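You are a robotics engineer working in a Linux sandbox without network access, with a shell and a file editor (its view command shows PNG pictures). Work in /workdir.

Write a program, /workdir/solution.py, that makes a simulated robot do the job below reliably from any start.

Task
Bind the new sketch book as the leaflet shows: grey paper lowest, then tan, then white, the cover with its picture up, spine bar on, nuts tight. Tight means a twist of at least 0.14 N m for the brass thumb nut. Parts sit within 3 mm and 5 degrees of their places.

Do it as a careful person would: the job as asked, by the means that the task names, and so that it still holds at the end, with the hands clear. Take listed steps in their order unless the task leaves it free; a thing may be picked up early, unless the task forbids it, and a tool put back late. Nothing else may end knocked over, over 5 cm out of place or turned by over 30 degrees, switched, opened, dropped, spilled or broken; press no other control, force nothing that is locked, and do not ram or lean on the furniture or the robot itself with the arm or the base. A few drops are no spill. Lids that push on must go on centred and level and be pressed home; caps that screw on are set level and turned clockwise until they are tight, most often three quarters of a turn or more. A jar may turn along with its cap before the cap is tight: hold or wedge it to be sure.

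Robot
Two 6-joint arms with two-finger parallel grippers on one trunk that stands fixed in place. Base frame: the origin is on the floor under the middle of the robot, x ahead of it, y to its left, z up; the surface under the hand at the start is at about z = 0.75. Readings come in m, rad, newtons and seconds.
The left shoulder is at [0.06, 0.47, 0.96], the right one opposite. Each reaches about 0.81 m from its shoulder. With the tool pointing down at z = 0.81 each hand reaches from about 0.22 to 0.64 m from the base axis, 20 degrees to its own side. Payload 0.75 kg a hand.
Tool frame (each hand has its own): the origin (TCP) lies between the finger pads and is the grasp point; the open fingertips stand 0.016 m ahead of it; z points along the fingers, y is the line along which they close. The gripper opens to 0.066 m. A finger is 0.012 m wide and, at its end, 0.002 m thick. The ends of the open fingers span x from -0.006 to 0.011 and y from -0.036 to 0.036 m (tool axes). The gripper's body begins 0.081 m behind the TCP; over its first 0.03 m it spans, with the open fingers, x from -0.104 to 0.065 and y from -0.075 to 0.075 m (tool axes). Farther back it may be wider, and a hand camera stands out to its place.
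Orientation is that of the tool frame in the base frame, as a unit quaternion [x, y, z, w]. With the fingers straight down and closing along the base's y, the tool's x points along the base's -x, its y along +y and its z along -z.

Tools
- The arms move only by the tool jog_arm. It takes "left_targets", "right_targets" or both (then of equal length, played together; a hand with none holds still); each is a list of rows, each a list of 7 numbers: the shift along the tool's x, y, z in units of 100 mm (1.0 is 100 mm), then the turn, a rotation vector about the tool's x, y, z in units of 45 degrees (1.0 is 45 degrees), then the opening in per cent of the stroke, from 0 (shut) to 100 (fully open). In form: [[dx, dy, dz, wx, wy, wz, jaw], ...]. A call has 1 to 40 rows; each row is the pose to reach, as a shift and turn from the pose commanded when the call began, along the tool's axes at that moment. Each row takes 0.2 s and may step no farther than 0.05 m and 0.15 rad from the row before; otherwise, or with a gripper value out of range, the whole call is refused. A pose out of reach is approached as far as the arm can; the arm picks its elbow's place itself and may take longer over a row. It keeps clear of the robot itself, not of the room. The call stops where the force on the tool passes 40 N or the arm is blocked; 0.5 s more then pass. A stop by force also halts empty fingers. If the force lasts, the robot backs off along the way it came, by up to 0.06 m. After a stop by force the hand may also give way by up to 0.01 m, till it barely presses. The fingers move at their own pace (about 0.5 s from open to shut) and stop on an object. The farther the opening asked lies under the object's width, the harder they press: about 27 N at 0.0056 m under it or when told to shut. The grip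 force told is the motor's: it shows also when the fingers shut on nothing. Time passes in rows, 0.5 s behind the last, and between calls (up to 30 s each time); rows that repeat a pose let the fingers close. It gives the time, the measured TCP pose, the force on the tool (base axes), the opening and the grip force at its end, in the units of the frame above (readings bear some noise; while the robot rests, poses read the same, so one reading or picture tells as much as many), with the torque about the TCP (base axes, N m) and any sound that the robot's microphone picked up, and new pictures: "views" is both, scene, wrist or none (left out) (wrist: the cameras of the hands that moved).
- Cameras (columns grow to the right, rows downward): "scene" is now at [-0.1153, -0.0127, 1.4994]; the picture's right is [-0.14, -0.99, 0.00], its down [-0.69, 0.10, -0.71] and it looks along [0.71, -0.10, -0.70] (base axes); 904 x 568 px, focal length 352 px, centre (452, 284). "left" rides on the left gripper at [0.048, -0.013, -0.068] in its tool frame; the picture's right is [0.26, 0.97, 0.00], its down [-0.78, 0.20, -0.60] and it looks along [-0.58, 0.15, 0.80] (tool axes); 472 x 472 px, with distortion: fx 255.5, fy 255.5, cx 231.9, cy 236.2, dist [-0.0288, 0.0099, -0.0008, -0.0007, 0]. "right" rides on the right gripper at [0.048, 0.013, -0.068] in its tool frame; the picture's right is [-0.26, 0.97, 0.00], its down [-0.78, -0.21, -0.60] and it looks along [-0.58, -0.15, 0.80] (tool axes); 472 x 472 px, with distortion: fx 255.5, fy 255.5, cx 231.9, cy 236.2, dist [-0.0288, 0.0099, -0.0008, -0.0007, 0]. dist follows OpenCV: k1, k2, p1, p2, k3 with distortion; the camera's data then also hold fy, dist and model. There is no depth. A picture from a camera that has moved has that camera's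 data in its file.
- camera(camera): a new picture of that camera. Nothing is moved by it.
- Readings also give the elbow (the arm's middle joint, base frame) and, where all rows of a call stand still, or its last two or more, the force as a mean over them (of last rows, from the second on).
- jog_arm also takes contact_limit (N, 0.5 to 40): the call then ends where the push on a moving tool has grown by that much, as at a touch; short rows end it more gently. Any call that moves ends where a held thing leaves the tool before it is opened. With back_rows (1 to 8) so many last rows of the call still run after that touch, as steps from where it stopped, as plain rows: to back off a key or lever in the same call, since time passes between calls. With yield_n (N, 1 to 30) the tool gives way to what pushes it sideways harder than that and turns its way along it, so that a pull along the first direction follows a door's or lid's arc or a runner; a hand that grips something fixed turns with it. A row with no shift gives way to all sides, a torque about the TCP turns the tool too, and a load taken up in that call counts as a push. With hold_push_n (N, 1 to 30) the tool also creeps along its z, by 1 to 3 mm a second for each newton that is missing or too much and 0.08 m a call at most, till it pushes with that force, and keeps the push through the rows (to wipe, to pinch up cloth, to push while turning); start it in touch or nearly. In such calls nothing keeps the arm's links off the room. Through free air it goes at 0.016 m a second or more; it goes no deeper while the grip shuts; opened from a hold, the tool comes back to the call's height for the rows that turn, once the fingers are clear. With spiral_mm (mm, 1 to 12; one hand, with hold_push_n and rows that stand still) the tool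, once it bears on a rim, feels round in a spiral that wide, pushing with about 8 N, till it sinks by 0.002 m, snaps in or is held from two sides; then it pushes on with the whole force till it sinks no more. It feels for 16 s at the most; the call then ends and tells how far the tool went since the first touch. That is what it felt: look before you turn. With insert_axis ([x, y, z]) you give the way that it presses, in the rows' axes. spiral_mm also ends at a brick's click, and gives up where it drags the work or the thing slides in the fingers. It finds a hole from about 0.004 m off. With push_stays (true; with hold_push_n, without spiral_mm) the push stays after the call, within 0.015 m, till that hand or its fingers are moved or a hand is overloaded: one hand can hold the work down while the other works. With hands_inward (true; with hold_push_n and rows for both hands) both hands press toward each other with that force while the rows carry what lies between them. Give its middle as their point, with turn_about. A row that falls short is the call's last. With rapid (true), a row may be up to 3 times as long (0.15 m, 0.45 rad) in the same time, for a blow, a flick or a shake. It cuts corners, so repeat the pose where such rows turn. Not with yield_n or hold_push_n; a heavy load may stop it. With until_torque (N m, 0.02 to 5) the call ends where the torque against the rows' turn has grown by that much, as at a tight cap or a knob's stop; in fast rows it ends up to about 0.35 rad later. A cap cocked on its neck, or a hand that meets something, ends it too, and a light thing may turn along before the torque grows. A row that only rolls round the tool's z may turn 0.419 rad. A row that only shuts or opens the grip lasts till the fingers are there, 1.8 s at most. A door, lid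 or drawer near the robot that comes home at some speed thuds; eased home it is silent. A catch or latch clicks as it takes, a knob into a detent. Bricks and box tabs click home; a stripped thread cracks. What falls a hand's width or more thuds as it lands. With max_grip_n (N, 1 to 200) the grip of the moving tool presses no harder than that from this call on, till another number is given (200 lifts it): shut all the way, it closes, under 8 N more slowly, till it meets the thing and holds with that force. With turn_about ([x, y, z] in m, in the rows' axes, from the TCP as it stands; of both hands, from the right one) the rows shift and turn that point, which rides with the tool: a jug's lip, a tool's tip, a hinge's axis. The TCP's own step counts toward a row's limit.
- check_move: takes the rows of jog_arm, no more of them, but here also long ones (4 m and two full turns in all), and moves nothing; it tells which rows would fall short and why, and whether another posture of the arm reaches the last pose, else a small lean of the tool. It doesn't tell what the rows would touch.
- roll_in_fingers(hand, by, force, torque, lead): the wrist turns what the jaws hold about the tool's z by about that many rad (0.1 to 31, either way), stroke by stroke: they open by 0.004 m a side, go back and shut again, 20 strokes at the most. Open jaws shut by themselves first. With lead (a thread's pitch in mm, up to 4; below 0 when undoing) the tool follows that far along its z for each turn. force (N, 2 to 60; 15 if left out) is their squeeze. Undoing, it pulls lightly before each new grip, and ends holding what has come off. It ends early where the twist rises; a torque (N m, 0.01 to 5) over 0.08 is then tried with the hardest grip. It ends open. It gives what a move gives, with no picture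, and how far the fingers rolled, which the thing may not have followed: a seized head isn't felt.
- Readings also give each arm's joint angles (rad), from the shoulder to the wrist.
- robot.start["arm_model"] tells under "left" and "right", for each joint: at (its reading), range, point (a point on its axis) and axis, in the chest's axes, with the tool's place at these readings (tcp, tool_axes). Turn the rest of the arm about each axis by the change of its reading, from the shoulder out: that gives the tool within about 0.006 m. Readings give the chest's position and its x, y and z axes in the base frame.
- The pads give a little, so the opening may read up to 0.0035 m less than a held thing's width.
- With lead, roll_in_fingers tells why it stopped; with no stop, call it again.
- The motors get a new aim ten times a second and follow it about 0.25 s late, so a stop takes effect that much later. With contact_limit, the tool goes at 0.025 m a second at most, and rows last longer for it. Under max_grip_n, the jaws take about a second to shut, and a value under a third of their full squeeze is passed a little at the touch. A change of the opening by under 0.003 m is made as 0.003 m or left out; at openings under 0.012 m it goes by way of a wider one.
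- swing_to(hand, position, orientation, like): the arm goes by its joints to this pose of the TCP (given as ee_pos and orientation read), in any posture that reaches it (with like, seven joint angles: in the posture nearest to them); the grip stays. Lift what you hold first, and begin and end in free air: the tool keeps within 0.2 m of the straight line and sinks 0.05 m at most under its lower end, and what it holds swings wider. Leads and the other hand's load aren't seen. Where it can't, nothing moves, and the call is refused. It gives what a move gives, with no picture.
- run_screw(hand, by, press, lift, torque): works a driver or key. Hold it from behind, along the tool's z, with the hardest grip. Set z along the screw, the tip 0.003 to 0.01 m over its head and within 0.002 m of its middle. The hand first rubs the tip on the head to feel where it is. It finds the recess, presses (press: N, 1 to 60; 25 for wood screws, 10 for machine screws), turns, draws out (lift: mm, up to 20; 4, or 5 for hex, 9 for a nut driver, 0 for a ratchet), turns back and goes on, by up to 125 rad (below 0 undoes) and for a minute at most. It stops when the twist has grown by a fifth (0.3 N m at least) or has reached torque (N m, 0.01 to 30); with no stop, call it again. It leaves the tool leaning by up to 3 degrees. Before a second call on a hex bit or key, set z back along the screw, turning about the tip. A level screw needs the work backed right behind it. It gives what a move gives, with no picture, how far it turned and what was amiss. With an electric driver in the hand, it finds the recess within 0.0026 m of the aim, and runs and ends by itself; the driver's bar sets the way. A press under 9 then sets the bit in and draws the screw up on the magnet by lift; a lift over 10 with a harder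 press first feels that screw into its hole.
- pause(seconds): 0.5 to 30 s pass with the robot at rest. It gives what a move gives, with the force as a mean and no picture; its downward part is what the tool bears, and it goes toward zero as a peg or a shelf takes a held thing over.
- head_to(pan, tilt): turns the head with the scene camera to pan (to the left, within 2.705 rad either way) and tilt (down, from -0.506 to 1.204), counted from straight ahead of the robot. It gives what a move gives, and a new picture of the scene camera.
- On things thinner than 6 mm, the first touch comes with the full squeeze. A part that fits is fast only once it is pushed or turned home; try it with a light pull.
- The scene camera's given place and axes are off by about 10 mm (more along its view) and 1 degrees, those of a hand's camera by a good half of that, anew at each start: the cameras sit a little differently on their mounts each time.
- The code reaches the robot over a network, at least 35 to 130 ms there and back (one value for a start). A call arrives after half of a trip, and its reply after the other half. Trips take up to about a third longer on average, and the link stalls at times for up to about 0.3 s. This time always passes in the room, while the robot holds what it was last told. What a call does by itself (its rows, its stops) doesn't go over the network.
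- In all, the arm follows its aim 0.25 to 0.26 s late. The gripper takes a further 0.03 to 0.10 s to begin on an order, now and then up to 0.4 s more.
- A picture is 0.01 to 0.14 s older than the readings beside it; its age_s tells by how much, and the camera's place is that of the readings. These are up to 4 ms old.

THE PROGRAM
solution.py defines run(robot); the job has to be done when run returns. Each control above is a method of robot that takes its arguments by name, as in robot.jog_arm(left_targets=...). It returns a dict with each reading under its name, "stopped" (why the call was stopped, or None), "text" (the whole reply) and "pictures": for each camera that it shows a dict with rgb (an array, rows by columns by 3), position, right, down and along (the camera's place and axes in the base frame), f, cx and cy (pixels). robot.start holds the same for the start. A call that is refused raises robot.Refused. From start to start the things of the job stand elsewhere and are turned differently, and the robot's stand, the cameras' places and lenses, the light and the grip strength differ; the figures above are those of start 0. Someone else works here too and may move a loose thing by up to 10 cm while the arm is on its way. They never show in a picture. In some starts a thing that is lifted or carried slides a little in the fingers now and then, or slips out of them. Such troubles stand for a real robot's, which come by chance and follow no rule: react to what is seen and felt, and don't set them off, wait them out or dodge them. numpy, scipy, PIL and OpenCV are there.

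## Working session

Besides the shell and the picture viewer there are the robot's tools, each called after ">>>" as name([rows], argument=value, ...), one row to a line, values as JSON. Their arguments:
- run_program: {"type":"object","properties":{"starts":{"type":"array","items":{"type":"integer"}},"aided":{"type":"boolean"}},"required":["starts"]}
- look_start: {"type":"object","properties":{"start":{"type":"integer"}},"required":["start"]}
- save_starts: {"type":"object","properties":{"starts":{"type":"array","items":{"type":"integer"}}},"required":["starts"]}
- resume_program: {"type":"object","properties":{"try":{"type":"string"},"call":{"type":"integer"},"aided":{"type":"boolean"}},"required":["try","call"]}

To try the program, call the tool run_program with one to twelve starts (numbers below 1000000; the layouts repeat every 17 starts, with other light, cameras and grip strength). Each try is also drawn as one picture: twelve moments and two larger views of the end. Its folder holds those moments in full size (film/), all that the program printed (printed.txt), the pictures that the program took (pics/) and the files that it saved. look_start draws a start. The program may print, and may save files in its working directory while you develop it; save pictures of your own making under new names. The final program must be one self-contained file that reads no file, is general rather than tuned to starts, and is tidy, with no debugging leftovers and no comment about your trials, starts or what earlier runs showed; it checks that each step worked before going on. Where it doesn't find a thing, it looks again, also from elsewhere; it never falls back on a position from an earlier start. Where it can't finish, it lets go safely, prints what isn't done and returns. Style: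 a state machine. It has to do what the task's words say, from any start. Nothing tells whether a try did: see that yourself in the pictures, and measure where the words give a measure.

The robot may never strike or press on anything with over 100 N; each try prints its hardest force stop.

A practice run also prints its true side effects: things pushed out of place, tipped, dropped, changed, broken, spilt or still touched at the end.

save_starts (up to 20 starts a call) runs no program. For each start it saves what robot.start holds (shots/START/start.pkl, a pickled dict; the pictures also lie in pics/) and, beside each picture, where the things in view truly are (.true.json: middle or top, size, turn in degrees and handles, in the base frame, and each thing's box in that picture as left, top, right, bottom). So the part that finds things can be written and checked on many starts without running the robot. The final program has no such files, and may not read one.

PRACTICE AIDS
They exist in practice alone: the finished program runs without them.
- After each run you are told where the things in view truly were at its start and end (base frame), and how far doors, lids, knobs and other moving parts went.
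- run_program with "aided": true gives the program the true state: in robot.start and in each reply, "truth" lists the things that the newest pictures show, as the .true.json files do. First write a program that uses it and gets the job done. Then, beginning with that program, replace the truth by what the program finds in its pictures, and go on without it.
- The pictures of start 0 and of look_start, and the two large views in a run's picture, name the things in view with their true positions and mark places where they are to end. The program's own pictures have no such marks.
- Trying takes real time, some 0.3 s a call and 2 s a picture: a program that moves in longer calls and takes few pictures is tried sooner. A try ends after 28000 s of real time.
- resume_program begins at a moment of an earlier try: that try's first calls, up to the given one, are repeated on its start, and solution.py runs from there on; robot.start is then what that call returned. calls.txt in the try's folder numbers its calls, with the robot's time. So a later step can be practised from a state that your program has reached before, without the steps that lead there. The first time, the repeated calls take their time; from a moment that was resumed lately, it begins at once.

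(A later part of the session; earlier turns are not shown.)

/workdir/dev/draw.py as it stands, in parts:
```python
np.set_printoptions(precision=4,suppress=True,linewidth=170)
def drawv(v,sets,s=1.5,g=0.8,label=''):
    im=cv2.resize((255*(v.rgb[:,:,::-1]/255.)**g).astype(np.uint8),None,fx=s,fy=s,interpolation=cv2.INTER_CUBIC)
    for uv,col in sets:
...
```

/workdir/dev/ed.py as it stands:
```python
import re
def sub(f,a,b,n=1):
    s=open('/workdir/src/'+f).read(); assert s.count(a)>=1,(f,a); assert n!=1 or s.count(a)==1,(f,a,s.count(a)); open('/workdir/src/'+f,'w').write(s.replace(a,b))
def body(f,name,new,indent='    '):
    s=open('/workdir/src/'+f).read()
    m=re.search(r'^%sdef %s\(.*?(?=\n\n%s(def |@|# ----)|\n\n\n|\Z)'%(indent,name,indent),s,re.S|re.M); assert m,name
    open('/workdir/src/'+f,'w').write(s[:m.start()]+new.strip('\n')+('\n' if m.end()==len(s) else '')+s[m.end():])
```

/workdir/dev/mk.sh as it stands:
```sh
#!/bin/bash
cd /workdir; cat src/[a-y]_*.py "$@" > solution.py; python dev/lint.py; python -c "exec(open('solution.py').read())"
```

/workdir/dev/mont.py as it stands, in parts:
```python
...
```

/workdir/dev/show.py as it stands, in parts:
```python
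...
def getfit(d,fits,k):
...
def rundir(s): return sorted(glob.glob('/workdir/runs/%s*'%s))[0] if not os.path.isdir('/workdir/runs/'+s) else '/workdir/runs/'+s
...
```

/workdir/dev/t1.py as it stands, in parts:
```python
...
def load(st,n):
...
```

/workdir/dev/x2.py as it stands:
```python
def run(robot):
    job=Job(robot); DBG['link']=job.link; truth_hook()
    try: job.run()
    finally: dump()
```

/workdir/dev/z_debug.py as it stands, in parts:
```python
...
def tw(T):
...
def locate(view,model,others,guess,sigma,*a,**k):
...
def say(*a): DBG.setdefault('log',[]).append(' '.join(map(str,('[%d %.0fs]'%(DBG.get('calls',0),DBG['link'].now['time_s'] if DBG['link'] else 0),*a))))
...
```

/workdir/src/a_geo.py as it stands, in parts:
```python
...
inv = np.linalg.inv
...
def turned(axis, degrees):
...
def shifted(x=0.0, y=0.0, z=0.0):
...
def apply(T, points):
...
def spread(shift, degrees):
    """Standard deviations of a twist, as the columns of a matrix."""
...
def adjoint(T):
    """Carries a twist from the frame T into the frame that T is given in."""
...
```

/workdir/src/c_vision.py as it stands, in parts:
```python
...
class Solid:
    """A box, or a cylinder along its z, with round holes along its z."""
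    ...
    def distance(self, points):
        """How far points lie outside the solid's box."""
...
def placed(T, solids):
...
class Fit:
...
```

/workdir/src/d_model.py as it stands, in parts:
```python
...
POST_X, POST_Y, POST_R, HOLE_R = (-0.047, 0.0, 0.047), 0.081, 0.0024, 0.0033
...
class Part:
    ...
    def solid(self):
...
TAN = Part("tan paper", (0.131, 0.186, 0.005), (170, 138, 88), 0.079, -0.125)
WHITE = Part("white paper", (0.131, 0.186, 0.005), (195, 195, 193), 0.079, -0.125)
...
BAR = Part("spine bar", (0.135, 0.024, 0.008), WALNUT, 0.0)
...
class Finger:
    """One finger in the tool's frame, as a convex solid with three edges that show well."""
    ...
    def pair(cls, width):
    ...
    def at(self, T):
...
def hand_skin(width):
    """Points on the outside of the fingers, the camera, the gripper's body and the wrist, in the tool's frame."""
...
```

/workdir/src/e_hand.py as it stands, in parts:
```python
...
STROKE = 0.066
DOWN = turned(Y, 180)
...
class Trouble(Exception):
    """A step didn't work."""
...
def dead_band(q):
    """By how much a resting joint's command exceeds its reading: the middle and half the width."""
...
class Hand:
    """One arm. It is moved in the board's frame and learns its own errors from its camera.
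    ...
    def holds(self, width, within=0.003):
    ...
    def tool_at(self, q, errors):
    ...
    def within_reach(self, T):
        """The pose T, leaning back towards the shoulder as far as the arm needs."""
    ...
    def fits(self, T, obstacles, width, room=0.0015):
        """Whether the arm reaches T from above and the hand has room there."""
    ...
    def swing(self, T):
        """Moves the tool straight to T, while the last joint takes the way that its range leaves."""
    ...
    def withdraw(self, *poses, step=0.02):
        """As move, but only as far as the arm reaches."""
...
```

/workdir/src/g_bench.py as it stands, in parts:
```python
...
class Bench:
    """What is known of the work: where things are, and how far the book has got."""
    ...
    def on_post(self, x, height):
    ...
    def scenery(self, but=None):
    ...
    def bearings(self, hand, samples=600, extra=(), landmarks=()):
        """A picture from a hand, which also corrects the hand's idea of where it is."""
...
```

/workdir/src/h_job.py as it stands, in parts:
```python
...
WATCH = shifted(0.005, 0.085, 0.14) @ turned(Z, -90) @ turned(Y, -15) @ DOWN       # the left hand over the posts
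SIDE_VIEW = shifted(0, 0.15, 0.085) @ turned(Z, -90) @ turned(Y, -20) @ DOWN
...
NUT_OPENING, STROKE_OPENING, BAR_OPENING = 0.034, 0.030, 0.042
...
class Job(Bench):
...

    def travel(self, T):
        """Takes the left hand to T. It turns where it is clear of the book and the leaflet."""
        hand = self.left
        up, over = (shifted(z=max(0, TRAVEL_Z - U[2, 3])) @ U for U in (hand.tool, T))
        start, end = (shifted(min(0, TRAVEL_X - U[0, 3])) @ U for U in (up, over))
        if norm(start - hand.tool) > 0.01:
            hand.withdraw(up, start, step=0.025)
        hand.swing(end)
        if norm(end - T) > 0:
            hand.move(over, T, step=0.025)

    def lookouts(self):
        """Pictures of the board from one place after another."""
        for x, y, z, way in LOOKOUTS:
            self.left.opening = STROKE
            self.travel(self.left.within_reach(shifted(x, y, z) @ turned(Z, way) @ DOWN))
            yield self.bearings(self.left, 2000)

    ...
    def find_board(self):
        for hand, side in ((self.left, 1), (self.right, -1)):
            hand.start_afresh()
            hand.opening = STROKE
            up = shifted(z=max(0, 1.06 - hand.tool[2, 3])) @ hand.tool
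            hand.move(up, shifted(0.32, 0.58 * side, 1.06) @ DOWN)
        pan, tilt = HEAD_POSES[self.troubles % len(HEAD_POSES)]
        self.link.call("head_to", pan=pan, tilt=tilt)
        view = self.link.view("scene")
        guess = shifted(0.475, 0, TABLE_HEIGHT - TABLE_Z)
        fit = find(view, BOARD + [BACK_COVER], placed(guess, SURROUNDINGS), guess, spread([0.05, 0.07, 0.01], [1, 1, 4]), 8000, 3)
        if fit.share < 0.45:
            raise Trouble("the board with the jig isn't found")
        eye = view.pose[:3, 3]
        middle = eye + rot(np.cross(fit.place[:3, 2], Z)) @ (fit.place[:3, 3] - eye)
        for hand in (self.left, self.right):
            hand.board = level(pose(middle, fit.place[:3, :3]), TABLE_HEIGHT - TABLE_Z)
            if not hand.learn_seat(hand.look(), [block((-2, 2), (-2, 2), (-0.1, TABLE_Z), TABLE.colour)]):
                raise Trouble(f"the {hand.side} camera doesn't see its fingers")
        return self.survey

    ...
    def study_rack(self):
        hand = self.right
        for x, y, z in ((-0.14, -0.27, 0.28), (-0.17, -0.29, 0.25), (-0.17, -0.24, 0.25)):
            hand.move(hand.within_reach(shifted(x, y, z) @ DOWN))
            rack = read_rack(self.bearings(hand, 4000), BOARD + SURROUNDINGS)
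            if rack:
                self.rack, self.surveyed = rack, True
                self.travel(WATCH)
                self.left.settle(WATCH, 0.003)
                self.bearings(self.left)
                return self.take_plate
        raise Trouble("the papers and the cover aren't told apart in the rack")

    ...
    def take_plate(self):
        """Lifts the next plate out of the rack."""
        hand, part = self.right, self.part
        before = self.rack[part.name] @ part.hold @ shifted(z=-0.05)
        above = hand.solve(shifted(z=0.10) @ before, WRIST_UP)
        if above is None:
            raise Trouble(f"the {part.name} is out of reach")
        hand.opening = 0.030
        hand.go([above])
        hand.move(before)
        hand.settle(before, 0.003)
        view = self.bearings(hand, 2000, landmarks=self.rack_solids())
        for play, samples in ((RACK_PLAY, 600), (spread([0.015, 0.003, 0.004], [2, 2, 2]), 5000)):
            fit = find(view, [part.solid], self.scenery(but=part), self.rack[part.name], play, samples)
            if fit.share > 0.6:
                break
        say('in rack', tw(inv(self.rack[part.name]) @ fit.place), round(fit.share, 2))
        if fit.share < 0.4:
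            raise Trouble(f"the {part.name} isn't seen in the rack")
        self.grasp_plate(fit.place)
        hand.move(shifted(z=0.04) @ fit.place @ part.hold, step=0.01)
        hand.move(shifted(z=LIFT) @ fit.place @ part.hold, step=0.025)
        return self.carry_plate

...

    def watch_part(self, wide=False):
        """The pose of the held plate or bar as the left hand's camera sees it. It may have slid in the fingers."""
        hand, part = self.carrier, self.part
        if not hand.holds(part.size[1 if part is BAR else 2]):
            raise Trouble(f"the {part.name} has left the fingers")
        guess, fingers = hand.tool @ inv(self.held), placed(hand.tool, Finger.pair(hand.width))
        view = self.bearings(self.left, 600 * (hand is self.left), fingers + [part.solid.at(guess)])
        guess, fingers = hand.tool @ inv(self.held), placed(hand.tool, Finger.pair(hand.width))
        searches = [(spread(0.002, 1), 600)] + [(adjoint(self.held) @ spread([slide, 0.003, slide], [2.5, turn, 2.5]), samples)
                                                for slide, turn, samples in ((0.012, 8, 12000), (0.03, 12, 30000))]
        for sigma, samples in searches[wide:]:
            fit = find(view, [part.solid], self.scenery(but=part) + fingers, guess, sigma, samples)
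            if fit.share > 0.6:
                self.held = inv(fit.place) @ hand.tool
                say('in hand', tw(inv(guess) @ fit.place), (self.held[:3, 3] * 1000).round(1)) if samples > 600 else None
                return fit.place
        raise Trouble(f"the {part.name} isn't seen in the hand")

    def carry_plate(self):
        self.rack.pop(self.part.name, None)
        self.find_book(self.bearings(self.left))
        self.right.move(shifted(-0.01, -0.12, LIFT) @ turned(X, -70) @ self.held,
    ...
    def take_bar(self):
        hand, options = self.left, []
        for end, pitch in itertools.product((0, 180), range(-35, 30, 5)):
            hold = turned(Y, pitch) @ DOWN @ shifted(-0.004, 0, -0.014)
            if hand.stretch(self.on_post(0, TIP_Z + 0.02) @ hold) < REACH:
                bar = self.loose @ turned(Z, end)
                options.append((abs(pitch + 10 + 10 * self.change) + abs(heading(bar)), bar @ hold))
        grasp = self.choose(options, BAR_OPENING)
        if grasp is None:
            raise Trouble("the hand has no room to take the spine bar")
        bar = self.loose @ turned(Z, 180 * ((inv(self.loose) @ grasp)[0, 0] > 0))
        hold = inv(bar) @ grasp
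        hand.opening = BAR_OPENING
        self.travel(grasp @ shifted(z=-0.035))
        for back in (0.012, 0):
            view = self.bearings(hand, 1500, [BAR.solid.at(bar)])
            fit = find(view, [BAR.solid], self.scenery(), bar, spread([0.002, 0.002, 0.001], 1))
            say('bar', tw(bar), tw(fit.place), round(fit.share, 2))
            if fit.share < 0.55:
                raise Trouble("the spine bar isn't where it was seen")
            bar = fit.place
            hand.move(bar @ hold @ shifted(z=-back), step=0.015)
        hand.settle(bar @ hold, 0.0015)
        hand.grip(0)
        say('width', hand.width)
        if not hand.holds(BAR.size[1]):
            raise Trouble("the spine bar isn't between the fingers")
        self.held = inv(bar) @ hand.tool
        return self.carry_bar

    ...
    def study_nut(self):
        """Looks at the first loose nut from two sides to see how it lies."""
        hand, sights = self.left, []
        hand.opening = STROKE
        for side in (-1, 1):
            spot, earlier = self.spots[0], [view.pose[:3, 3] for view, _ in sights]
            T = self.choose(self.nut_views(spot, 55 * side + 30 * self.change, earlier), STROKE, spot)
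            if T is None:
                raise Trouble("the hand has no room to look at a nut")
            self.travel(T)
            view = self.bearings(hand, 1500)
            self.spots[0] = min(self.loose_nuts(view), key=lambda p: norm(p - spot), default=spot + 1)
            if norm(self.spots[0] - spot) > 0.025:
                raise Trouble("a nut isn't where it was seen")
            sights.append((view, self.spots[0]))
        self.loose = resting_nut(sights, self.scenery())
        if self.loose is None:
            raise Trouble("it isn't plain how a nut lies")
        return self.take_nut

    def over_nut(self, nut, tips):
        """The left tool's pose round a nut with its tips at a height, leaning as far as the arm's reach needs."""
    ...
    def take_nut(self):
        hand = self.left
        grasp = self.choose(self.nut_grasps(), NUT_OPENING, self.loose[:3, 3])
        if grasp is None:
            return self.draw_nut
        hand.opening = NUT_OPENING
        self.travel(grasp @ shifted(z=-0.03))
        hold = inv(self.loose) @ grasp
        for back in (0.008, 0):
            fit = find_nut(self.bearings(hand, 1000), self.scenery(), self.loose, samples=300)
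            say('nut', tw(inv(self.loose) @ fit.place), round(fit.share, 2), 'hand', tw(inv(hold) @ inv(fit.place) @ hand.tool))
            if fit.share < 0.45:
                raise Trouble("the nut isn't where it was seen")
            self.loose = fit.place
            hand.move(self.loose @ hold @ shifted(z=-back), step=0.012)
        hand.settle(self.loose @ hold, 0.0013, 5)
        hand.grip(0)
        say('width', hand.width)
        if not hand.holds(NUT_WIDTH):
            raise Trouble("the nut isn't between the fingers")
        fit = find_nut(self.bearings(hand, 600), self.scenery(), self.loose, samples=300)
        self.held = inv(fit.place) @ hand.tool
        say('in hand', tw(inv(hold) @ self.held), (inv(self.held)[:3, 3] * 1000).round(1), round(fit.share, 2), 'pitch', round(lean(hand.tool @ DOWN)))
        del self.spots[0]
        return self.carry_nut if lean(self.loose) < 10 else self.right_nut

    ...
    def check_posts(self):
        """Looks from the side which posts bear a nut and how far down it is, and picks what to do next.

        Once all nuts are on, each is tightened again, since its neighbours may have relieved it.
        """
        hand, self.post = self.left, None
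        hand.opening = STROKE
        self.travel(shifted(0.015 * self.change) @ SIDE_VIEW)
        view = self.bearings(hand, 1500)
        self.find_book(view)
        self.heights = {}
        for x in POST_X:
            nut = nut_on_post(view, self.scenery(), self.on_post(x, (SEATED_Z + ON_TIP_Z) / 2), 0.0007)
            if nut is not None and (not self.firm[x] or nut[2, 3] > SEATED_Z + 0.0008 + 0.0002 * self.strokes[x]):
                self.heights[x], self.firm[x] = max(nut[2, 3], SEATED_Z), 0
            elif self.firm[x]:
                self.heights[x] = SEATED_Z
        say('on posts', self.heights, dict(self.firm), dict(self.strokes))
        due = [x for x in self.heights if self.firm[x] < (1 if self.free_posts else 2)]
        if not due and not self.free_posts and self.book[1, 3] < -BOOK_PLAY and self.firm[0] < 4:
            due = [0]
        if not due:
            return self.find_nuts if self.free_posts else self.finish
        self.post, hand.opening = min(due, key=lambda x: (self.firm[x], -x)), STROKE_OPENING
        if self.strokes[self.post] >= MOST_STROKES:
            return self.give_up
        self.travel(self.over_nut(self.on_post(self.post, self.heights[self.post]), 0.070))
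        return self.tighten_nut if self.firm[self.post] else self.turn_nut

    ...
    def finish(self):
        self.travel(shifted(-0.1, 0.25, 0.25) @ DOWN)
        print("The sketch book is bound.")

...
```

View /workdir/v/a.png

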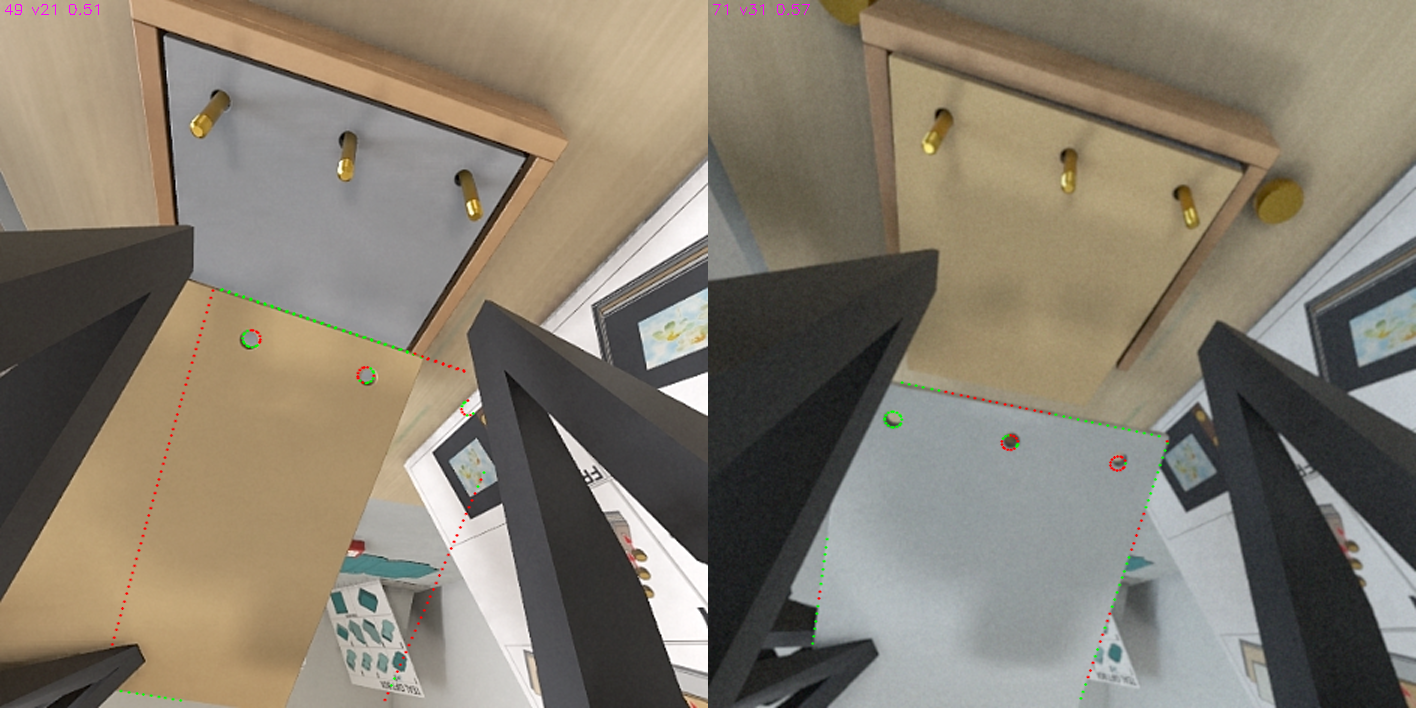

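```bash
cd /workdir && cat dev/lib.py | head -30; cat > dev/w1.py <<'E'
exec(open('/workdir/dev/show.py').read().split("if __name__")[0])
import time
for run,k,st,part in (('034_start2',49,55,TAN),('034_start9',71,84,WHITE)):
    d=rundir(run); fits=pickle.load(open(d+'/fits.pkl','rb')); v,m,o,f=getfit(d,fits,k)
    held=pickle.load(open(d+'/state%03d.pkl'%st,'rb'))[0]['held']
    for slide,turn,n in ((0.012,8,12000),(0.03,12,30000),(0.02,8,30000)):
        t=time.time(); fit=locate(v,m,o,f['guess'],adjoint(held)@spread([slide,0.003,slide],[2.5,turn,2.5]),n)
        print(run,slide,tw(inv(f['guess'])@fit.place),round(fit.share,2),round(fit.merit,2),fit.count,round(time.time()-t,1))
        for dx in (-0.047,0.047):
            g=locate(v,m,o,fit.place@shifted(dx),spread(0.003,1.5),600); print('    ',dx,tw(inv(f['guess'])@g.place),round(g.share,2),round(g.merit,2),g.count)
E
python dev/w1.py
cat > dev/clear.py <<'E'
# clear.py RUN STATECALL t0 t1 : clearance of the left hand along its moves (joint-linear guess)
exec(open('/workdir/dev/show.py').read().split("if __name__")[0])
d=rundir(sys.argv[1]); s,_=pickle.load(open(d+'/state%03d.pkl'%int(sys.argv[2]),'rb'))
h=Hand.__new__(Hand); h.__dict__.update(s['hands']['left'])
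b=Bench(); b.__dict__.update(s['extra']); b.book=s['book']; b.rack=s['rack']; b.stack=[Solid(*t) for t in s['stack']]
S=b.scenery()
for m in pickle.load(open(d+'/moves.pkl','rb')):
    if m['side']=='left' and float(sys.argv[3])<m['t']<float(sys.argv[4]):
        T=h.tool_at(m['q'],h.errors); worst=(1,)
        for u in np.linspace(0,1,15):
            U=h.tool_at(m['q0']+(m['q']-m['q0'])*u,h.errors); P=apply(U,hand_skin(round(m['w'],3)))
            for i,x in enumerate(S):
                D=x.distance(P); j=D.argmin()
                if D[j]<worst[0]: worst=(round(D[j],4),i,round(u,2),(P[j]*1000).round(),(hand_skin(round(m['w'],3))[j]*1000).round())
        print(round(m['t'],1),m['n'],round(m['w'],3),(T[:3,3]*1000).round(),'z',T[:3,2].round(2),'j6 %.2f'%m['q'][5],'lag',(m['c']-m['q']-dead_band(m['q'])[0]).round(3),worst)
E
python dev/clear.py 034_start13 305 405 437
```

```text
import sys,pickle,json,time,glob,os
sys.path.insert(0,'/workdir/dev')
from mont import mont
for f_ in sorted(glob.glob('/workdir/src/[a-y]_*.py')): exec(compile(open(f_).read(),f_,'exec'))
exec(open('/workdir/dev/draw.py').read())
034_start2 0.012 [25.8 28.9 -5.0 mm -1.7 -0.7 -5.0 deg] 0.51 0.48 95 0.5
     -0.047 [-20.6 33.2 -2.8 mm -0.8 -1.2 -5.1 deg] 0.87 0.87 139
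     0.047 [73.3 24.2 -5.8 mm -2.3 -1.0 -5.5 deg] 0.24 0.24 40
034_start2 0.03 [25.8 28.9 -5.0 mm -1.7 -0.7 -4.9 deg] 0.52 0.51 96 1.5
     -0.047 [-20.6 33.2 -2.8 mm -0.8 -1.1 -5.1 deg] 0.85 0.85 137
     0.047 [74.0 24.2 -6.0 mm -2.2 -0.3 -5.3 deg] 0.23 0.23 36
034_start2 0.02 [25.8 28.9 -4.9 mm -1.6 -0.8 -4.9 deg] 0.5 0.49 93 1.5
     -0.047 [-20.6 33.3 -2.8 mm -0.8 -1.2 -5.1 deg] 0.86 0.85 137
     0.047 [73.2 24.1 -5.4 mm -2.2 -1.1 -5.6 deg] 0.24 0.24 39
034_start9 0.012 [0.5 -4.8 -0.6 mm -0.4 -1.5 -0.7 deg] 0.57 0.56 79 0.4
     -0.047 [-46.7 -4.4 -2.3 mm -0.5 -1.5 -1.4 deg] 0.38 0.38 32
     0.047 [47.2 -5.7 -0.1 mm -0.4 -1.1 0.2 deg] 0.28 0.28 31
034_start9 0.03 [0.8 -3.4 0.3 mm 0.0 0.3 -0.4 deg] 0.75 0.75 99 1.3
     -0.047 [-46.2 -3.4 -0.1 mm 0.0 0.6 -0.5 deg] 0.61 0.61 50
     0.047 [48.1 -6.0 -2.0 mm 0.1 -0.5 -1.5 deg] 0.31 0.3 35
034_start9 0.02 [0.8 -5.1 0.7 mm 0.2 0.4 -0.3 deg] 0.54 0.54 76 1.2
     -0.047 [-46.3 -3.4 -0.2 mm 0.2 -0.1 -2.0 deg] 0.42 0.42 35
     0.047 [42.5 -6.0 -1.3 mm 0.1 0.7 -0.4 deg] 0.29 0.28 37
408.7 13 0.066 [ 80. 170. 111.] z [-0.  0. -1.] j6 1.14 lag [-0.003  0.024 -0.008 -0.001  0.003  0.007] (np.float64(0.0693), 8, np.float64(1.0), array([154., 141., 171.]), array([-30.,  73., -60.]))
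410.2 4 0.066 [ 80. 168.  59.] z [ 0. -0. -1.] j6 1.14 lag [ 0.001  0.027  0.001 -0.002 -0.002  0.003] (np.float64(0.0415), 6, np.float64(1.0), array([ 45., 177.,  43.]), array([  9., -35.,  16.]))
412.8 4 0.066 [ 80. 167. 110.] z [ 0. -0. -1.] j6 1.14 lag [ 0.003 -0.023 -0.003 -0.002  0.004  0.001] (np.float64(0.0415), 6, np.float64(0.0), array([ 45., 177.,  43.]), array([  9., -35.,  16.]))
417.6 21 0.066 [ 55. 112. 109.] z [-0.01  0.   -1.  ] j6 -1.32 lag [-0.002  0.024 -0.01  -0.002  0.002 -0.009] (np.float64(0.028), 25, np.float64(0.71), array([58., 91., 93.]), array([  9., -35.,  16.]))
419.0 4 0.066 [ 57. 110.  58.] z [ 0. -0. -1.] j6 -1.33 lag [-0.002  0.023  0.009  0.    -0.003 -0.002] (np.float64(0.0064), 20, np.float64(1.0), array([74., 78., 52.]), array([ 11., -34.,   6.]))
423.6 4 0.034 [ 58. 110. 110.] z [-0.  0. -1.] j6 -1.34 lag [-0.002 -0.028  0.007 -0.002 -0.007  0.004] (np.float64(-0.0034), 20, np.float64(0.14), array([64., 91., 50.]), array([  9., -17.,  16.]))
426.4 11 0.034 [ 78. 135. 109.] z [-0.  0. -1.] j6 -0.14 lag [ 0.004  0.027 -0.013 -0.002  0.007  0.006] (np.float64(0.0301), 25, np.float64(0.21), array([64., 96., 94.]), array([  9., -17.,  16.]))
427.8 4 0.034 [ 86. 136.  50.] z [-0. -0. -1.] j6 -0.13 lag [-0.002  0.014  0.027  0.    -0.014 -0.005] (np.float64(0.0135), 8, np.float64(1.0), array([197., 139., 131.]), array([-104.,   40.,  -81.]))
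430.1 3 0.034 [ 77. 138.  28.] z [-0. -0. -1.] j6 -0.13 lag [-0.002 -0.021  0.005  0.003 -0.001 -0.01 ] (np.float64(0.0056), 2, np.float64(1.0), array([ 76., 108.,  35.]), array([ -9., -28.,  -7.]))
431.6 1 0.034 [ 77. 138.  19.] z [-0.01  0.01 -1.  ] j6 -0.14 lag [-0.002  0.037 -0.032  0.002  0.016 -0.003] (np.float64(0.0019), 25, np.float64(0.93), array([58., 95., 65.]), array([  5., -47., -45.]))
432.4 1 0.034 [ 81. 137.  18.] z [-0.01  0.01 -1.  ] j6 -0.14 lag [-0.002  0.032 -0.02  -0.002  0.01   0.002] (np.float64(0.0018), 4, np.float64(1.0), array([ 76., 105.,  30.]), array([ -6., -31., -12.]))
433.2 1 0.034 [ 81. 136.  19.] z [-0.01  0.01 -1.  ] j6 -0.14 lag [-0.     0.03  -0.014 -0.005  0.008  0.002] (np.float64(0.0004), 4, np.float64(1.0), array([ 76., 104.,  30.]), array([ -6., -31., -12.]))
434.1 1 0.034 [ 78. 138.  16.] z [-0.02  0.01 -1.  ] j6 -0.13 lag [ 0.001  0.028  0.001 -0.002  0.005 -0.   ] (np.float64(-0.0005), 0, np.float64(1.0), array([ 73., 122.,  -0.]), array([ -1., -17.,  16.]))
434.9 1 0.034 [ 80. 137.  18.] z [-0.01  0.01 -1.  ] j6 -0.14 lag [ 0.001 -0.017 -0.019 -0.     0.005 -0.   ] (np.float64(-0.0005), 0, np.float64(0.0), array([ 73., 122.,  -0.]), array([ -1., -17.,  16.]))
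436.3 3 0.02 [ 82. 136.  19.] z [-0.01  0.   -1.  ] j6 -0.14 lag [ 0.001 -0.017 -0.014 -0.     0.007 -0.   ] (np.float64(0.0018), 0, np.float64(0.0), array([ 77., 127.,   2.]), array([ -1., -10.,  16.]))
```

```bash
cd /workdir && grep -n "opening = \|travel(" src/h_job.py && python - <<'E'
exec(open('dev/ed.py').read())
f='h_job.py'
sub(f,'''    def travel(self, T):
        """Takes the left hand to T. It turns where it is clear of the book and the leaflet."""''','''    def travel(self, T, opening=0):
        """Takes the left hand to T. It turns and changes its opening where it is clear of the book and the leaflet."""''')
sub(f,"""            hand.withdraw(up, start, step=0.025)
        hand.swing(end)""","""            hand.withdraw(up, start, step=0.025)
        hand.opening = opening
        hand.swing(end)""")
sub(f,"""            self.left.opening = STROKE
            self.travel(self.left.within_reach(shifted(x, y, z) @ turned(Z, way) @ DOWN))""","""            self.travel(self.left.within_reach(shifted(x, y, z) @ turned(Z, way) @ DOWN), STROKE)""")
sub(f,"self.travel(WATCH)","self.travel(WATCH, STROKE)")
sub(f,"""                self.left.opening = STROKE
                self.travel(T)""","""                self.travel(T, STROKE)""")
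sub(f,"""        hand.opening = BAR_OPENING
        self.travel(grasp @ shifted(z=-0.035))""","""        self.travel(grasp @ shifted(z=-0.035), BAR_OPENING)""")
sub(f,"""        hand, sights = self.left, []
        hand.opening = STROKE
""","""        hand, sights = self.left, []
""")
sub(f,"""look at a nut")
            self.travel(T)""","""look at a nut")
            self.travel(T, STROKE)""")
sub(f,"""        hand.opening = NUT_OPENING
        self.travel(grasp @ shifted(z=-0.03))""","""        self.travel(grasp @ shifted(z=-0.03), NUT_OPENING)""")
sub(f,"""        hand.opening = 0
        self.travel(T @ shifted(z=-0.03))""","""        self.travel(T @ shifted(z=-0.03), 0)""")
sub(f,"""        hand.opening = STROKE
        self.travel(shifted(0.015 * self.change) @ SIDE_VIEW)""","""        self.travel(shifted(0.015 * self.change) @ SIDE_VIEW, STROKE)""")
sub(f,"self.post, hand.opening = min(due, key=lambda x: (self.firm[x], -x)), STROKE_OPENING","self.post = min(due, key=lambda x: (self.firm[x], -x))")
sub(f,"self.travel(self.over_nut(self.on_post(self.post, self.heights[self.post]), 0.070))","self.travel(self.over_nut(self.on_post(self.post, self.heights[self.post]), 0.070), STROKE_OPENING)")
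sub(f,"self.travel(shifted(-0.1, 0.25, 0.25) @ DOWN)","self.travel(shifted(-0.1, 0.25, 0.25) @ DOWN, STROKE)")
body(f,'watch_part','''    def watch_part(self, wide=False):
        """The pose of the held plate or bar as the left hand's camera sees it. It may have slid in the fingers."""
        hand, part = self.carrier, self.part
        if not hand.holds(part.size[1 if part is BAR else 2]):
            raise Trouble(f"the {part.name} has left the fingers")
        guess, fingers = hand.tool @ inv(self.held), placed(hand.tool, Finger.pair(hand.width))
        view = self.bearings(self.left, 600 * (hand is self.left), fingers + [part.solid.at(guess)])
        guess, fingers = hand.tool @ inv(self.held), placed(hand.tool, Finger.pair(hand.width))
        search = functools.partial(find, view, [part.solid], self.scenery(but=part) + fingers)
        fit = Fit(guess) if wide else search(guess, spread(0.002, 1))
        for slide, turn, samples in ((0.012, 8, 12000), (0.03, 12, 30000)):
            if fit.share < 0.6:
                rough = search(guess, adjoint(self.held) @ spread([slide, 0.003, slide], [2.5, turn, 2.5]), samples)
                hole_by_hole = [search(rough.place @ shifted(x), spread(0.003, 1.5)) for x in POST_X]
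                fit = max(fit, rough, *hole_by_hole, key=lambda fit: fit.share * fit.count)
                say('in hand', tw(inv(guess) @ fit.place), round(fit.share, 2), ((inv(fit.place) @ hand.tool)[:3, 3] * 1000).round(1))
        if fit.share < 0.5:
            raise Trouble(f"the {part.name} isn't seen in the hand")
        self.held = inv(fit.place) @ hand.tool
        return fit.place
''')
E
grep -n "travel(" src/h_job.py; dev/mk.sh dev/z_debug.py dev/x2.py
```

```text
62:    def travel(self, T):
76:            self.left.opening = STROKE
77:            self.travel(self.left.within_reach(shifted(x, y, z) @ turned(Z, way) @ DOWN))
96:            hand.opening = STROKE
136:                self.travel(WATCH)
161:        hand.opening = 0.030
182:        hand.opening = 0.015
258:                self.left.opening = STROKE
259:                self.travel(T)
303:        hand.opening = BAR_OPENING
304:        self.travel(grasp @ shifted(z=-0.035))
322:        self.travel(self.on_post(0, TIP_Z + 0.015) @ self.held)
360:        hand.opening = STROKE
366:            self.travel(T)
406:        hand.opening = NUT_OPENING
407:        self.travel(grasp @ shifted(z=-0.03))
445:        hand.opening = 0
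446:        self.travel(T @ shifted(z=-0.03))
469:        self.travel(shifted(z=0.025) @ T)
491:                self.travel(T)
601:        hand.opening = STROKE
602:        self.travel(shifted(0.015 * self.change) @ SIDE_VIEW)
618:        self.post, hand.opening = min(due, key=lambda x: (self.firm[x], -x)), STROKE_OPENING
621:        self.travel(self.over_nut(self.on_post(self.post, self.heights[self.post]), 0.070))
627:        self.travel(shifted(-0.1, 0.25, 0.25) @ DOWN)
62:    def travel(self, T, opening=0):
77:            self.travel(self.left.within_reach(shifted(x, y, z) @ turned(Z, way) @ DOWN), STROKE)
136:                self.travel(WATCH, STROKE)
261:                self.travel(T, STROKE)
305:        self.travel(grasp @ shifted(z=-0.035), BAR_OPENING)
323:        self.travel(self.on_post(0, TIP_Z + 0.015) @ self.held)
366:            self.travel(T, STROKE)
406:        self.travel(grasp @ shifted(z=-0.03), NUT_OPENING)
444:        self.travel(T @ shifted(z=-0.03), 0)
467:        self.travel(shifted(z=0.025) @ T)
489:                self.travel(T)
599:        self.travel(shifted(0.015 * self.change) @ SIDE_VIEW, STROKE)
618:        self.travel(self.over_nut(self.on_post(self.post, self.heights[self.post]), 0.070), STROKE_OPENING)
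624:        self.travel(shifted(-0.1, 0.25, 0.25) @ DOWN, STROKE)
```

>>> run_program(starts=[9,2,16,14], aided=true)

```text
start 9: the program ran to its end; ended at 2123 s after 1382 calls; force stops 0; side effects: none; picture: runs/035_start9/film.png
truly, at the start (base frame, m): back cover with posts middle [0.425, -0.045, 0.804], turned -90.0 degrees; grey paper block middle [0.415, -0.295, 0.86], turned 163.0 degrees; tan paper block middle [0.415, -0.385, 0.86], turned 139.0 degrees; white paper block middle [0.415, -0.25, 0.86], turned 147.0 degrees; front cover with daisies middle [0.415, -0.338, 0.863], turned 90.0 degrees; spine bar middle [0.415, 0.13, 0.776], turned -90.0 degrees; brass thumb nut middle [0.519, 0.258, 0.769], turned 148.0 degrees; brass thumb nut middle [0.529, 0.031, 0.769], turned -48.0 degrees; brass thumb nut middle [0.335, 0.058, 0.769], turned 4.0 degrees; binding drawing board middle [0.515, -0.08, 0.773], turned -90.0 degrees; leaflet middle [0.672, -0.08, 0.895], turned -90.0 degrees
truly, at the end (base frame, m): back cover with posts middle [0.425, -0.042, 0.804], turned -90.0 degrees; grey paper block middle [0.426, -0.04, 0.792], turned -90.0 degrees; tan paper block middle [0.425, -0.04, 0.797], turned -90.0 degrees; white paper block middle [0.425, -0.04, 0.802], turned -90.0 degrees; front cover with daisies middle [0.426, -0.042, 0.806], turned -90.0 degrees; spine bar middle [0.426, 0.039, 0.811], turned -90.0 degrees; brass thumb nut middle [0.472, 0.039, 0.821], turned 60.0 degrees; brass thumb nut middle [0.425, 0.039, 0.821], turned -82.0 degrees; brass thumb nut middle [0.378, 0.039, 0.821], turned -40.0 degrees; daisy card set middle [0.54, -0.757, 0.759], turned -93.0 degrees; binding drawing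 board middle [0.514, -0.078, 0.773], turned -90.0 degrees; red paint tin middle [0.64, -0.757, 0.76], turned -87.0 degrees
study_nut: a nut isn't where it was seen
find_nuts: no loose nut is found
The sketch book is bound.

start 2: the program ran to its end; ended at 1181 s after 811 calls; force stops 0; side effects: none; picture: runs/035_start2/film.png
truly, at the start (base frame, m): back cover with posts middle [0.525, 0.005, 0.804], turned -90.0 degrees; grey paper block middle [0.515, -0.245, 0.86], turned 165.0 degrees; tan paper block middle [0.515, -0.335, 0.86], turned 140.0 degrees; white paper block middle [0.515, -0.2, 0.86], turned 149.0 degrees; front cover with daisies middle [0.515, -0.288, 0.863], turned 90.0 degrees; spine bar middle [0.515, 0.18, 0.776], turned -90.0 degrees; brass thumb nut middle [0.56, 0.352, 0.756], turned 87.0 degrees; brass thumb nut middle [0.664, 0.227, 0.769], turned 48.0 degrees; brass thumb nut middle [0.408, 0.152, 0.769], turned 110.0 degrees; binding drawing board middle [0.615, -0.03, 0.773], turned -90.0 degrees; daisy card set middle [0.64, -0.707, 0.759], turned -93.0 degrees
truly, at the end (base frame, m): grey paper block middle [0.524, 0.009, 0.792], turned -90.0 degrees; tan paper block middle [0.524, 0.009, 0.797], turned -90.0 degrees; white paper block middle [0.523, 0.01, 0.802], turned -91.0 degrees; front cover with daisies middle [0.524, 0.008, 0.806], turned -90.0 degrees; spine bar middle [0.525, 0.089, 0.811], turned -90.0 degrees; brass thumb nut middle [0.478, 0.088, 0.821], turned -117.0 degrees; brass thumb nut middle [0.525, 0.088, 0.821], turned 10.0 degrees; brass thumb nut middle [0.572, 0.088, 0.821], turned 20.0 degrees; daisy card set middle [0.64, -0.707, 0.759], turned -93.0 degrees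; binding drawing board middle [0.615, -0.029, 0.773], turned -90.0 degrees; red paint tin middle [0.74, -0.707, 0.76], turned -87.0 degrees
study_nut: a nut isn't where it was seen
turn_nut: the nut isn't seen on its post
study_nut: a nut isn't where it was seen
study_nut: a nut isn't where it was seen
find_nuts: no loose nut is found
The sketch book is bound.

start 16: the program ran to its end; ended at 771 s after 547 calls; force stops 0; side effects: none; picture: runs/035_start16/film.png
truly, at the start (base frame, m): back cover with posts middle [0.425, 0.005, 0.804], turned -90.0 degrees; grey paper block middle [0.415, -0.245, 0.86], turned 162.0 degrees; tan paper block middle [0.415, -0.335, 0.86], turned 139.0 degrees; white paper block middle [0.415, -0.2, 0.86], turned 147.0 degrees; front cover with daisies middle [0.415, -0.288, 0.863], turned 90.0 degrees; spine bar middle [0.415, 0.18, 0.776], turned -90.0 degrees; brass thumb nut middle [0.386, 0.263, 0.769], turned 30.0 degrees; brass thumb nut middle [0.544, 0.106, 0.769], turned 160.0 degrees; brass thumb nut middle [0.322, 0.269, 0.769], turned 11.0 degrees; binding drawing board middle [0.515, -0.03, 0.773], turned -90.0 degrees; leaflet middle [0.672, -0.03, 0.895], turned -90.0 degrees
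truly, at the end (base frame, m): grey paper block middle [0.422, 0.01, 0.792], turned -91.0 degrees; tan paper block middle [0.421, 0.01, 0.797], turned -91.0 degrees; white paper block middle [0.421, 0.01, 0.802], turned -91.0 degrees; front cover with daisies middle [0.421, 0.008, 0.806], turned -91.0 degrees; spine bar middle [0.423, 0.089, 0.811], turned -91.0 degrees; brass thumb nut middle [0.424, 0.089, 0.821], turned -49.0 degrees; brass thumb nut middle [0.377, 0.089, 0.821], turned 156.0 degrees; brass thumb nut middle [0.471, 0.089, 0.821], turned -2.0 degrees; daisy card set middle [0.54, -0.707, 0.759], turned -93.0 degrees; red paint tin middle [0.64, -0.707, 0.76], turned -87.0 degrees; binding drawing board middle [0.514, -0.027, 0.773], turned -90.0 degrees
The sketch book is bound.

start 14: the program ran to its end; ended at 80 s after 57 calls; force stops 0; side effects: none; picture: runs/035_start14/film.png
truly, at the start (base frame, m): back cover with posts middle [0.475, 0.055, 0.804], turned -90.0 degrees; grey paper block middle [0.465, -0.195, 0.86], turned 163.0 degrees; tan paper block middle [0.465, -0.285, 0.86], turned 136.0 degrees; white paper block middle [0.465, -0.15, 0.86], turned 146.0 degrees; front cover with daisies middle [0.465, -0.238, 0.863], turned 90.0 degrees; spine bar middle [0.465, 0.23, 0.776], turned -90.0 degrees; brass thumb nut middle [0.291, 0.304, 0.76], turned 79.0 degrees; brass thumb nut middle [0.576, 0.158, 0.769], turned 20.0 degrees; brass thumb nut middle [0.632, 0.303, 0.769], turned -171.0 degrees; daisy card set middle [0.59, -0.657, 0.759], turned -93.0 degrees; binding drawing board middle [0.565, 0.02, 0.773], turned -90.0 degrees
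truly, at the end (base frame, m): back cover with posts middle [0.475, 0.055, 0.804], turned -90.0 degrees; grey paper block middle [0.472, 0.057, 0.794], turned -91.0 degrees; tan paper block middle [0.465, -0.285, 0.86], turned -161.0 degrees; white paper block middle [0.465, -0.15, 0.86], turned -161.0 degrees; front cover with daisies middle [0.465, -0.238, 0.863], turned 90.0 degrees; spine bar middle [0.465, 0.23, 0.776], turned -90.0 degrees; brass thumb nut middle [0.291, 0.304, 0.76], turned 79.0 degrees; brass thumb nut middle [0.576, 0.158, 0.769], turned 20.0 degrees; brass thumb nut middle [0.632, 0.303, 0.769], turned -171.0 degrees; binding drawing board middle [0.565, 0.02, 0.773], turned -90.0 degrees; leaflet middle [0.722, 0.02, 0.895], turned -90.0 degrees
check_part: the grey paper doesn't lie in its place
Not done: the grey paper isn't on, the tan paper isn't on, the white paper isn't on, the front cover isn't on, the spine bar isn't on, 3 of the nuts aren't tight.
```

```bash
cd /workdir; grep -v '^    fit' runs/035_start14/log.txt | cut -c1-170 | tail -40; ls runs/035_start14/v*.pkl | tail -1;  grep '^    fit' runs/035_start14/log.txt | tail -12
```

```text
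[18 25s] slot white paper 0.52 [147.   1.   4.] 13
[18 25s] slot white paper 0.91 [96. -4. -4.] 30
[18 25s] slot front cover 0.67 [33.  5.  4.] 30
[18 25s] slot tan paper 0.69 [113.  43.  49.] 30
[20 30s]      truth back[0.475, 0.055, 0.804] y-90.0 t0 spin[0.465, 0.23, 0.776] y-90.0 t0 bras[0.291, 0.304, 0.76] y79.0 t85 bras[0.576, 0.158, 0.769] y20.0 t0 bras[0.63
[20 30s] == take_plate
[24 39s]      truth back[0.475, 0.055, 0.804] y-90.0 t0 spin[0.465, 0.23, 0.776] y-90.0 t0 bras[0.291, 0.304, 0.76] y79.0 t85 bras[0.576, 0.158, 0.769] y20.0 t0 bras[0.63
[24 39s] in rack [0.8 1.4 -0.1 | -0.0 0.0 0.3] 0.97
[27 43s] width 0.0042 33.2
[29 47s] == carry_plate
[30 47s]      truth back[0.475, 0.055, 0.804] y-90.0 t0 spin[0.465, 0.23, 0.776] y-90.0 t0 bras[0.291, 0.304, 0.76] y79.0 t85 bras[0.576, 0.158, 0.769] y21.0 t0 bras[0.63
[30 47s] book [-0.0 -0.1 -0.0 | 0.0 -0.0 -0.0] 0.86
[31 51s] == bring_plate
[32 51s]      truth back[0.475, 0.055, 0.804] y-90.0 t0 spin[0.465, 0.23, 0.776] y-90.0 t0 bras[0.291, 0.304, 0.76] y79.0 t85 bras[0.576, 0.158, 0.769] y21.0 t0 bras[0.63
[32 51s] in hand [0.9 -2.6 -0.9 | 0.2 0.2 -0.5] 0.94 [ -49.  -121.3    3. ]
[33 54s] == thread_part
[34 54s]      truth back[0.475, 0.055, 0.804] y-90.0 t0 spin[0.465, 0.23, 0.776] y-90.0 t0 bras[0.291, 0.304, 0.76] y79.0 t85 bras[0.576, 0.158, 0.769] y21.0 t0 bras[0.63
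[34 54s] holes [[0.8, -31.7, 22.8], [0.8, -31.8, 22.6], [0.8, -31.9, 22.5]] aim 5.0 aside [0. 0. 0.] [-3.6, -6.5, 2.5]
[36 56s]      truth back[0.475, 0.055, 0.804] y-90.0 t0 spin[0.465, 0.23, 0.776] y-90.0 t0 bras[0.291, 0.304, 0.76] y79.0 t85 bras[0.576, 0.158, 0.769] y21.0 t0 bras[0.63
[36 56s] holes [[1.7, -0.7, 2.7], [1.7, -0.9, 2.8], [1.7, -1.1, 2.8]] aim 4.0 aside [0. 0. 0.] [-3.0, -7.1, 3.7]
[38 58s]      truth back[0.475, 0.055, 0.804] y-90.0 t0 spin[0.465, 0.23, 0.776] y-90.0 t0 bras[0.291, 0.304, 0.76] y79.0 t85 bras[0.576, 0.158, 0.769] y21.0 t0 bras[0.63
[38 58s] holes [[0.0, 1.2, 3.7], [0.0, 1.3, 3.8], [0.0, 1.4, 4.0]] aim 2.8 aside [0. 0. 0.] [-0.1, 2.7, 0.5]
[40 59s]      truth back[0.475, 0.055, 0.804] y-90.0 t0 spin[0.465, 0.23, 0.776] y-90.0 t0 bras[0.291, 0.304, 0.76] y79.0 t85 bras[0.576, 0.158, 0.769] y21.0 t0 bras[0.63
[40 59s] holes [[-0.9, 0.3, -1.0], [-0.9, 0.5, -1.3], [-0.9, 0.6, -1.5]] aim -1.0 aside [0. 0. 0.] [1.7, 2.1, 1.1]
[42 60s]      truth back[0.475, 0.055, 0.804] y-90.0 t0 spin[0.465, 0.23, 0.776] y-90.0 t0 bras[0.291, 0.304, 0.76] y79.0 t85 bras[0.576, 0.158, 0.769] y21.0 t0 bras[0.63
[42 60s] holes [[-0.6, -0.2, -7.8], [-0.6, -0.1, -8.2], [-0.6, -0.1, -8.5]] aim -6.0 aside [0. 0. 0.] [-3.2, -6.9, 3.3]
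[42 60s] == release_plate
[45 67s] == check_part
[46 67s]      truth back[0.475, 0.055, 0.804] y-90.0 t0 spin[0.465, 0.23, 0.776] y-90.0 t0 bras[0.291, 0.304, 0.76] y79.0 t85 bras[0.576, 0.158, 0.769] y20.0 t0 bras[0.63
[46 67s] posts [-0.3 -0.2 -0.0 | -0.0 -0.0 0.0] 0.82
[46 67s] seated [-0.8 0.0 2.7 | 0.1 2.3 -1.1] 1.0
[49 70s]      truth back[0.475, 0.055, 0.804] y-90.0 t0 spin[0.465, 0.23, 0.776] y-90.0 t0 bras[0.291, 0.304, 0.76] y79.0 t85 bras[0.576, 0.158, 0.769] y20.0 t0 bras[0.63
[49 70s] posts [-0.4 0.0 -0.0 | 0.0 -0.0 -0.0] 0.83
[49 70s] seated [-1.0 0.0 2.8 | 0.1 2.1 -1.1] 0.98
[52 73s]      truth back[0.475, 0.055, 0.804] y-90.0 t0 spin[0.465, 0.23, 0.776] y-90.0 t0 bras[0.291, 0.304, 0.76] y79.0 t85 bras[0.576, 0.158, 0.769] y20.0 t0 bras[0.63
[52 73s] posts [-0.6 -0.1 -0.0 | -0.0 -0.0 -0.1] 0.88
[52 73s] seated [-0.8 -0.2 3.0 | 0.1 2.3 -1.1] 0.88
[52 73s] TROUBLE the grey paper doesn't lie in its place
[52 73s] == recover
[54 76s] == give_up
runs/035_start14/v021.pkl
    fit 42 v17 l 1 solids share 0.96 n 197 cost 0.0 moved [0.1 0.0 -0.0 | 0.0 0.0 -0.0]
    fit 43 v18 l 11 solids share 0.86 n 168 cost 0.2 moved [-0.1 -0.1 0.2 | 0.0 -0.0 -0.0]
    fit 44 v18 l 1 solids share 0.89 n 164 cost 0.3 moved [0.5 -0.2 1.0 | 0.1 0.0 -0.1]
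    fit 45 v19 l 11 solids share 0.78 n 255 cost 1.4 moved [-0.2 -0.3 0.2 | -0.0 -0.1 0.1]
    fit 46 v19 l 3 solids share 0.82 n 113 cost 0.3 moved [-0.3 -0.2 0.0 | -0.0 0.0 0.1]
    fit 47 v19 l 1 solids share 1.00 n 157 cost 3.8 moved [-0.8 0.0 2.7 | 0.1 2.3 -1.1]
    fit 48 v20 l 11 solids share 0.65 n 169 cost 0.9 moved [0.5 1.0 0.2 | -0.0 -0.1 0.0]
    fit 49 v20 l 3 solids share 0.83 n 92 cost 0.1 moved [-0.1 0.3 0.0 | -0.0 -0.0 -0.1]
    fit 50 v20 l 1 solids share 0.98 n 64 cost 3.7 moved [-1.0 0.0 2.8 | 0.1 2.1 -1.1]
    fit 51 v21 l 11 solids share 0.90 n 224 cost 1.0 moved [0.6 -1.2 -0.0 | 0.0 -0.1 -0.0]
    fit 52 v21 l 3 solids share 0.88 n 98 cost 0.1 moved [-0.2 -0.1 -0.0 | -0.0 -0.0 -0.0]
    fit 53 v21 l 1 solids share 0.88 n 136 cost 3.7 moved [-0.8 -0.2 3.0 | 0.1 2.3 -1.1]
```

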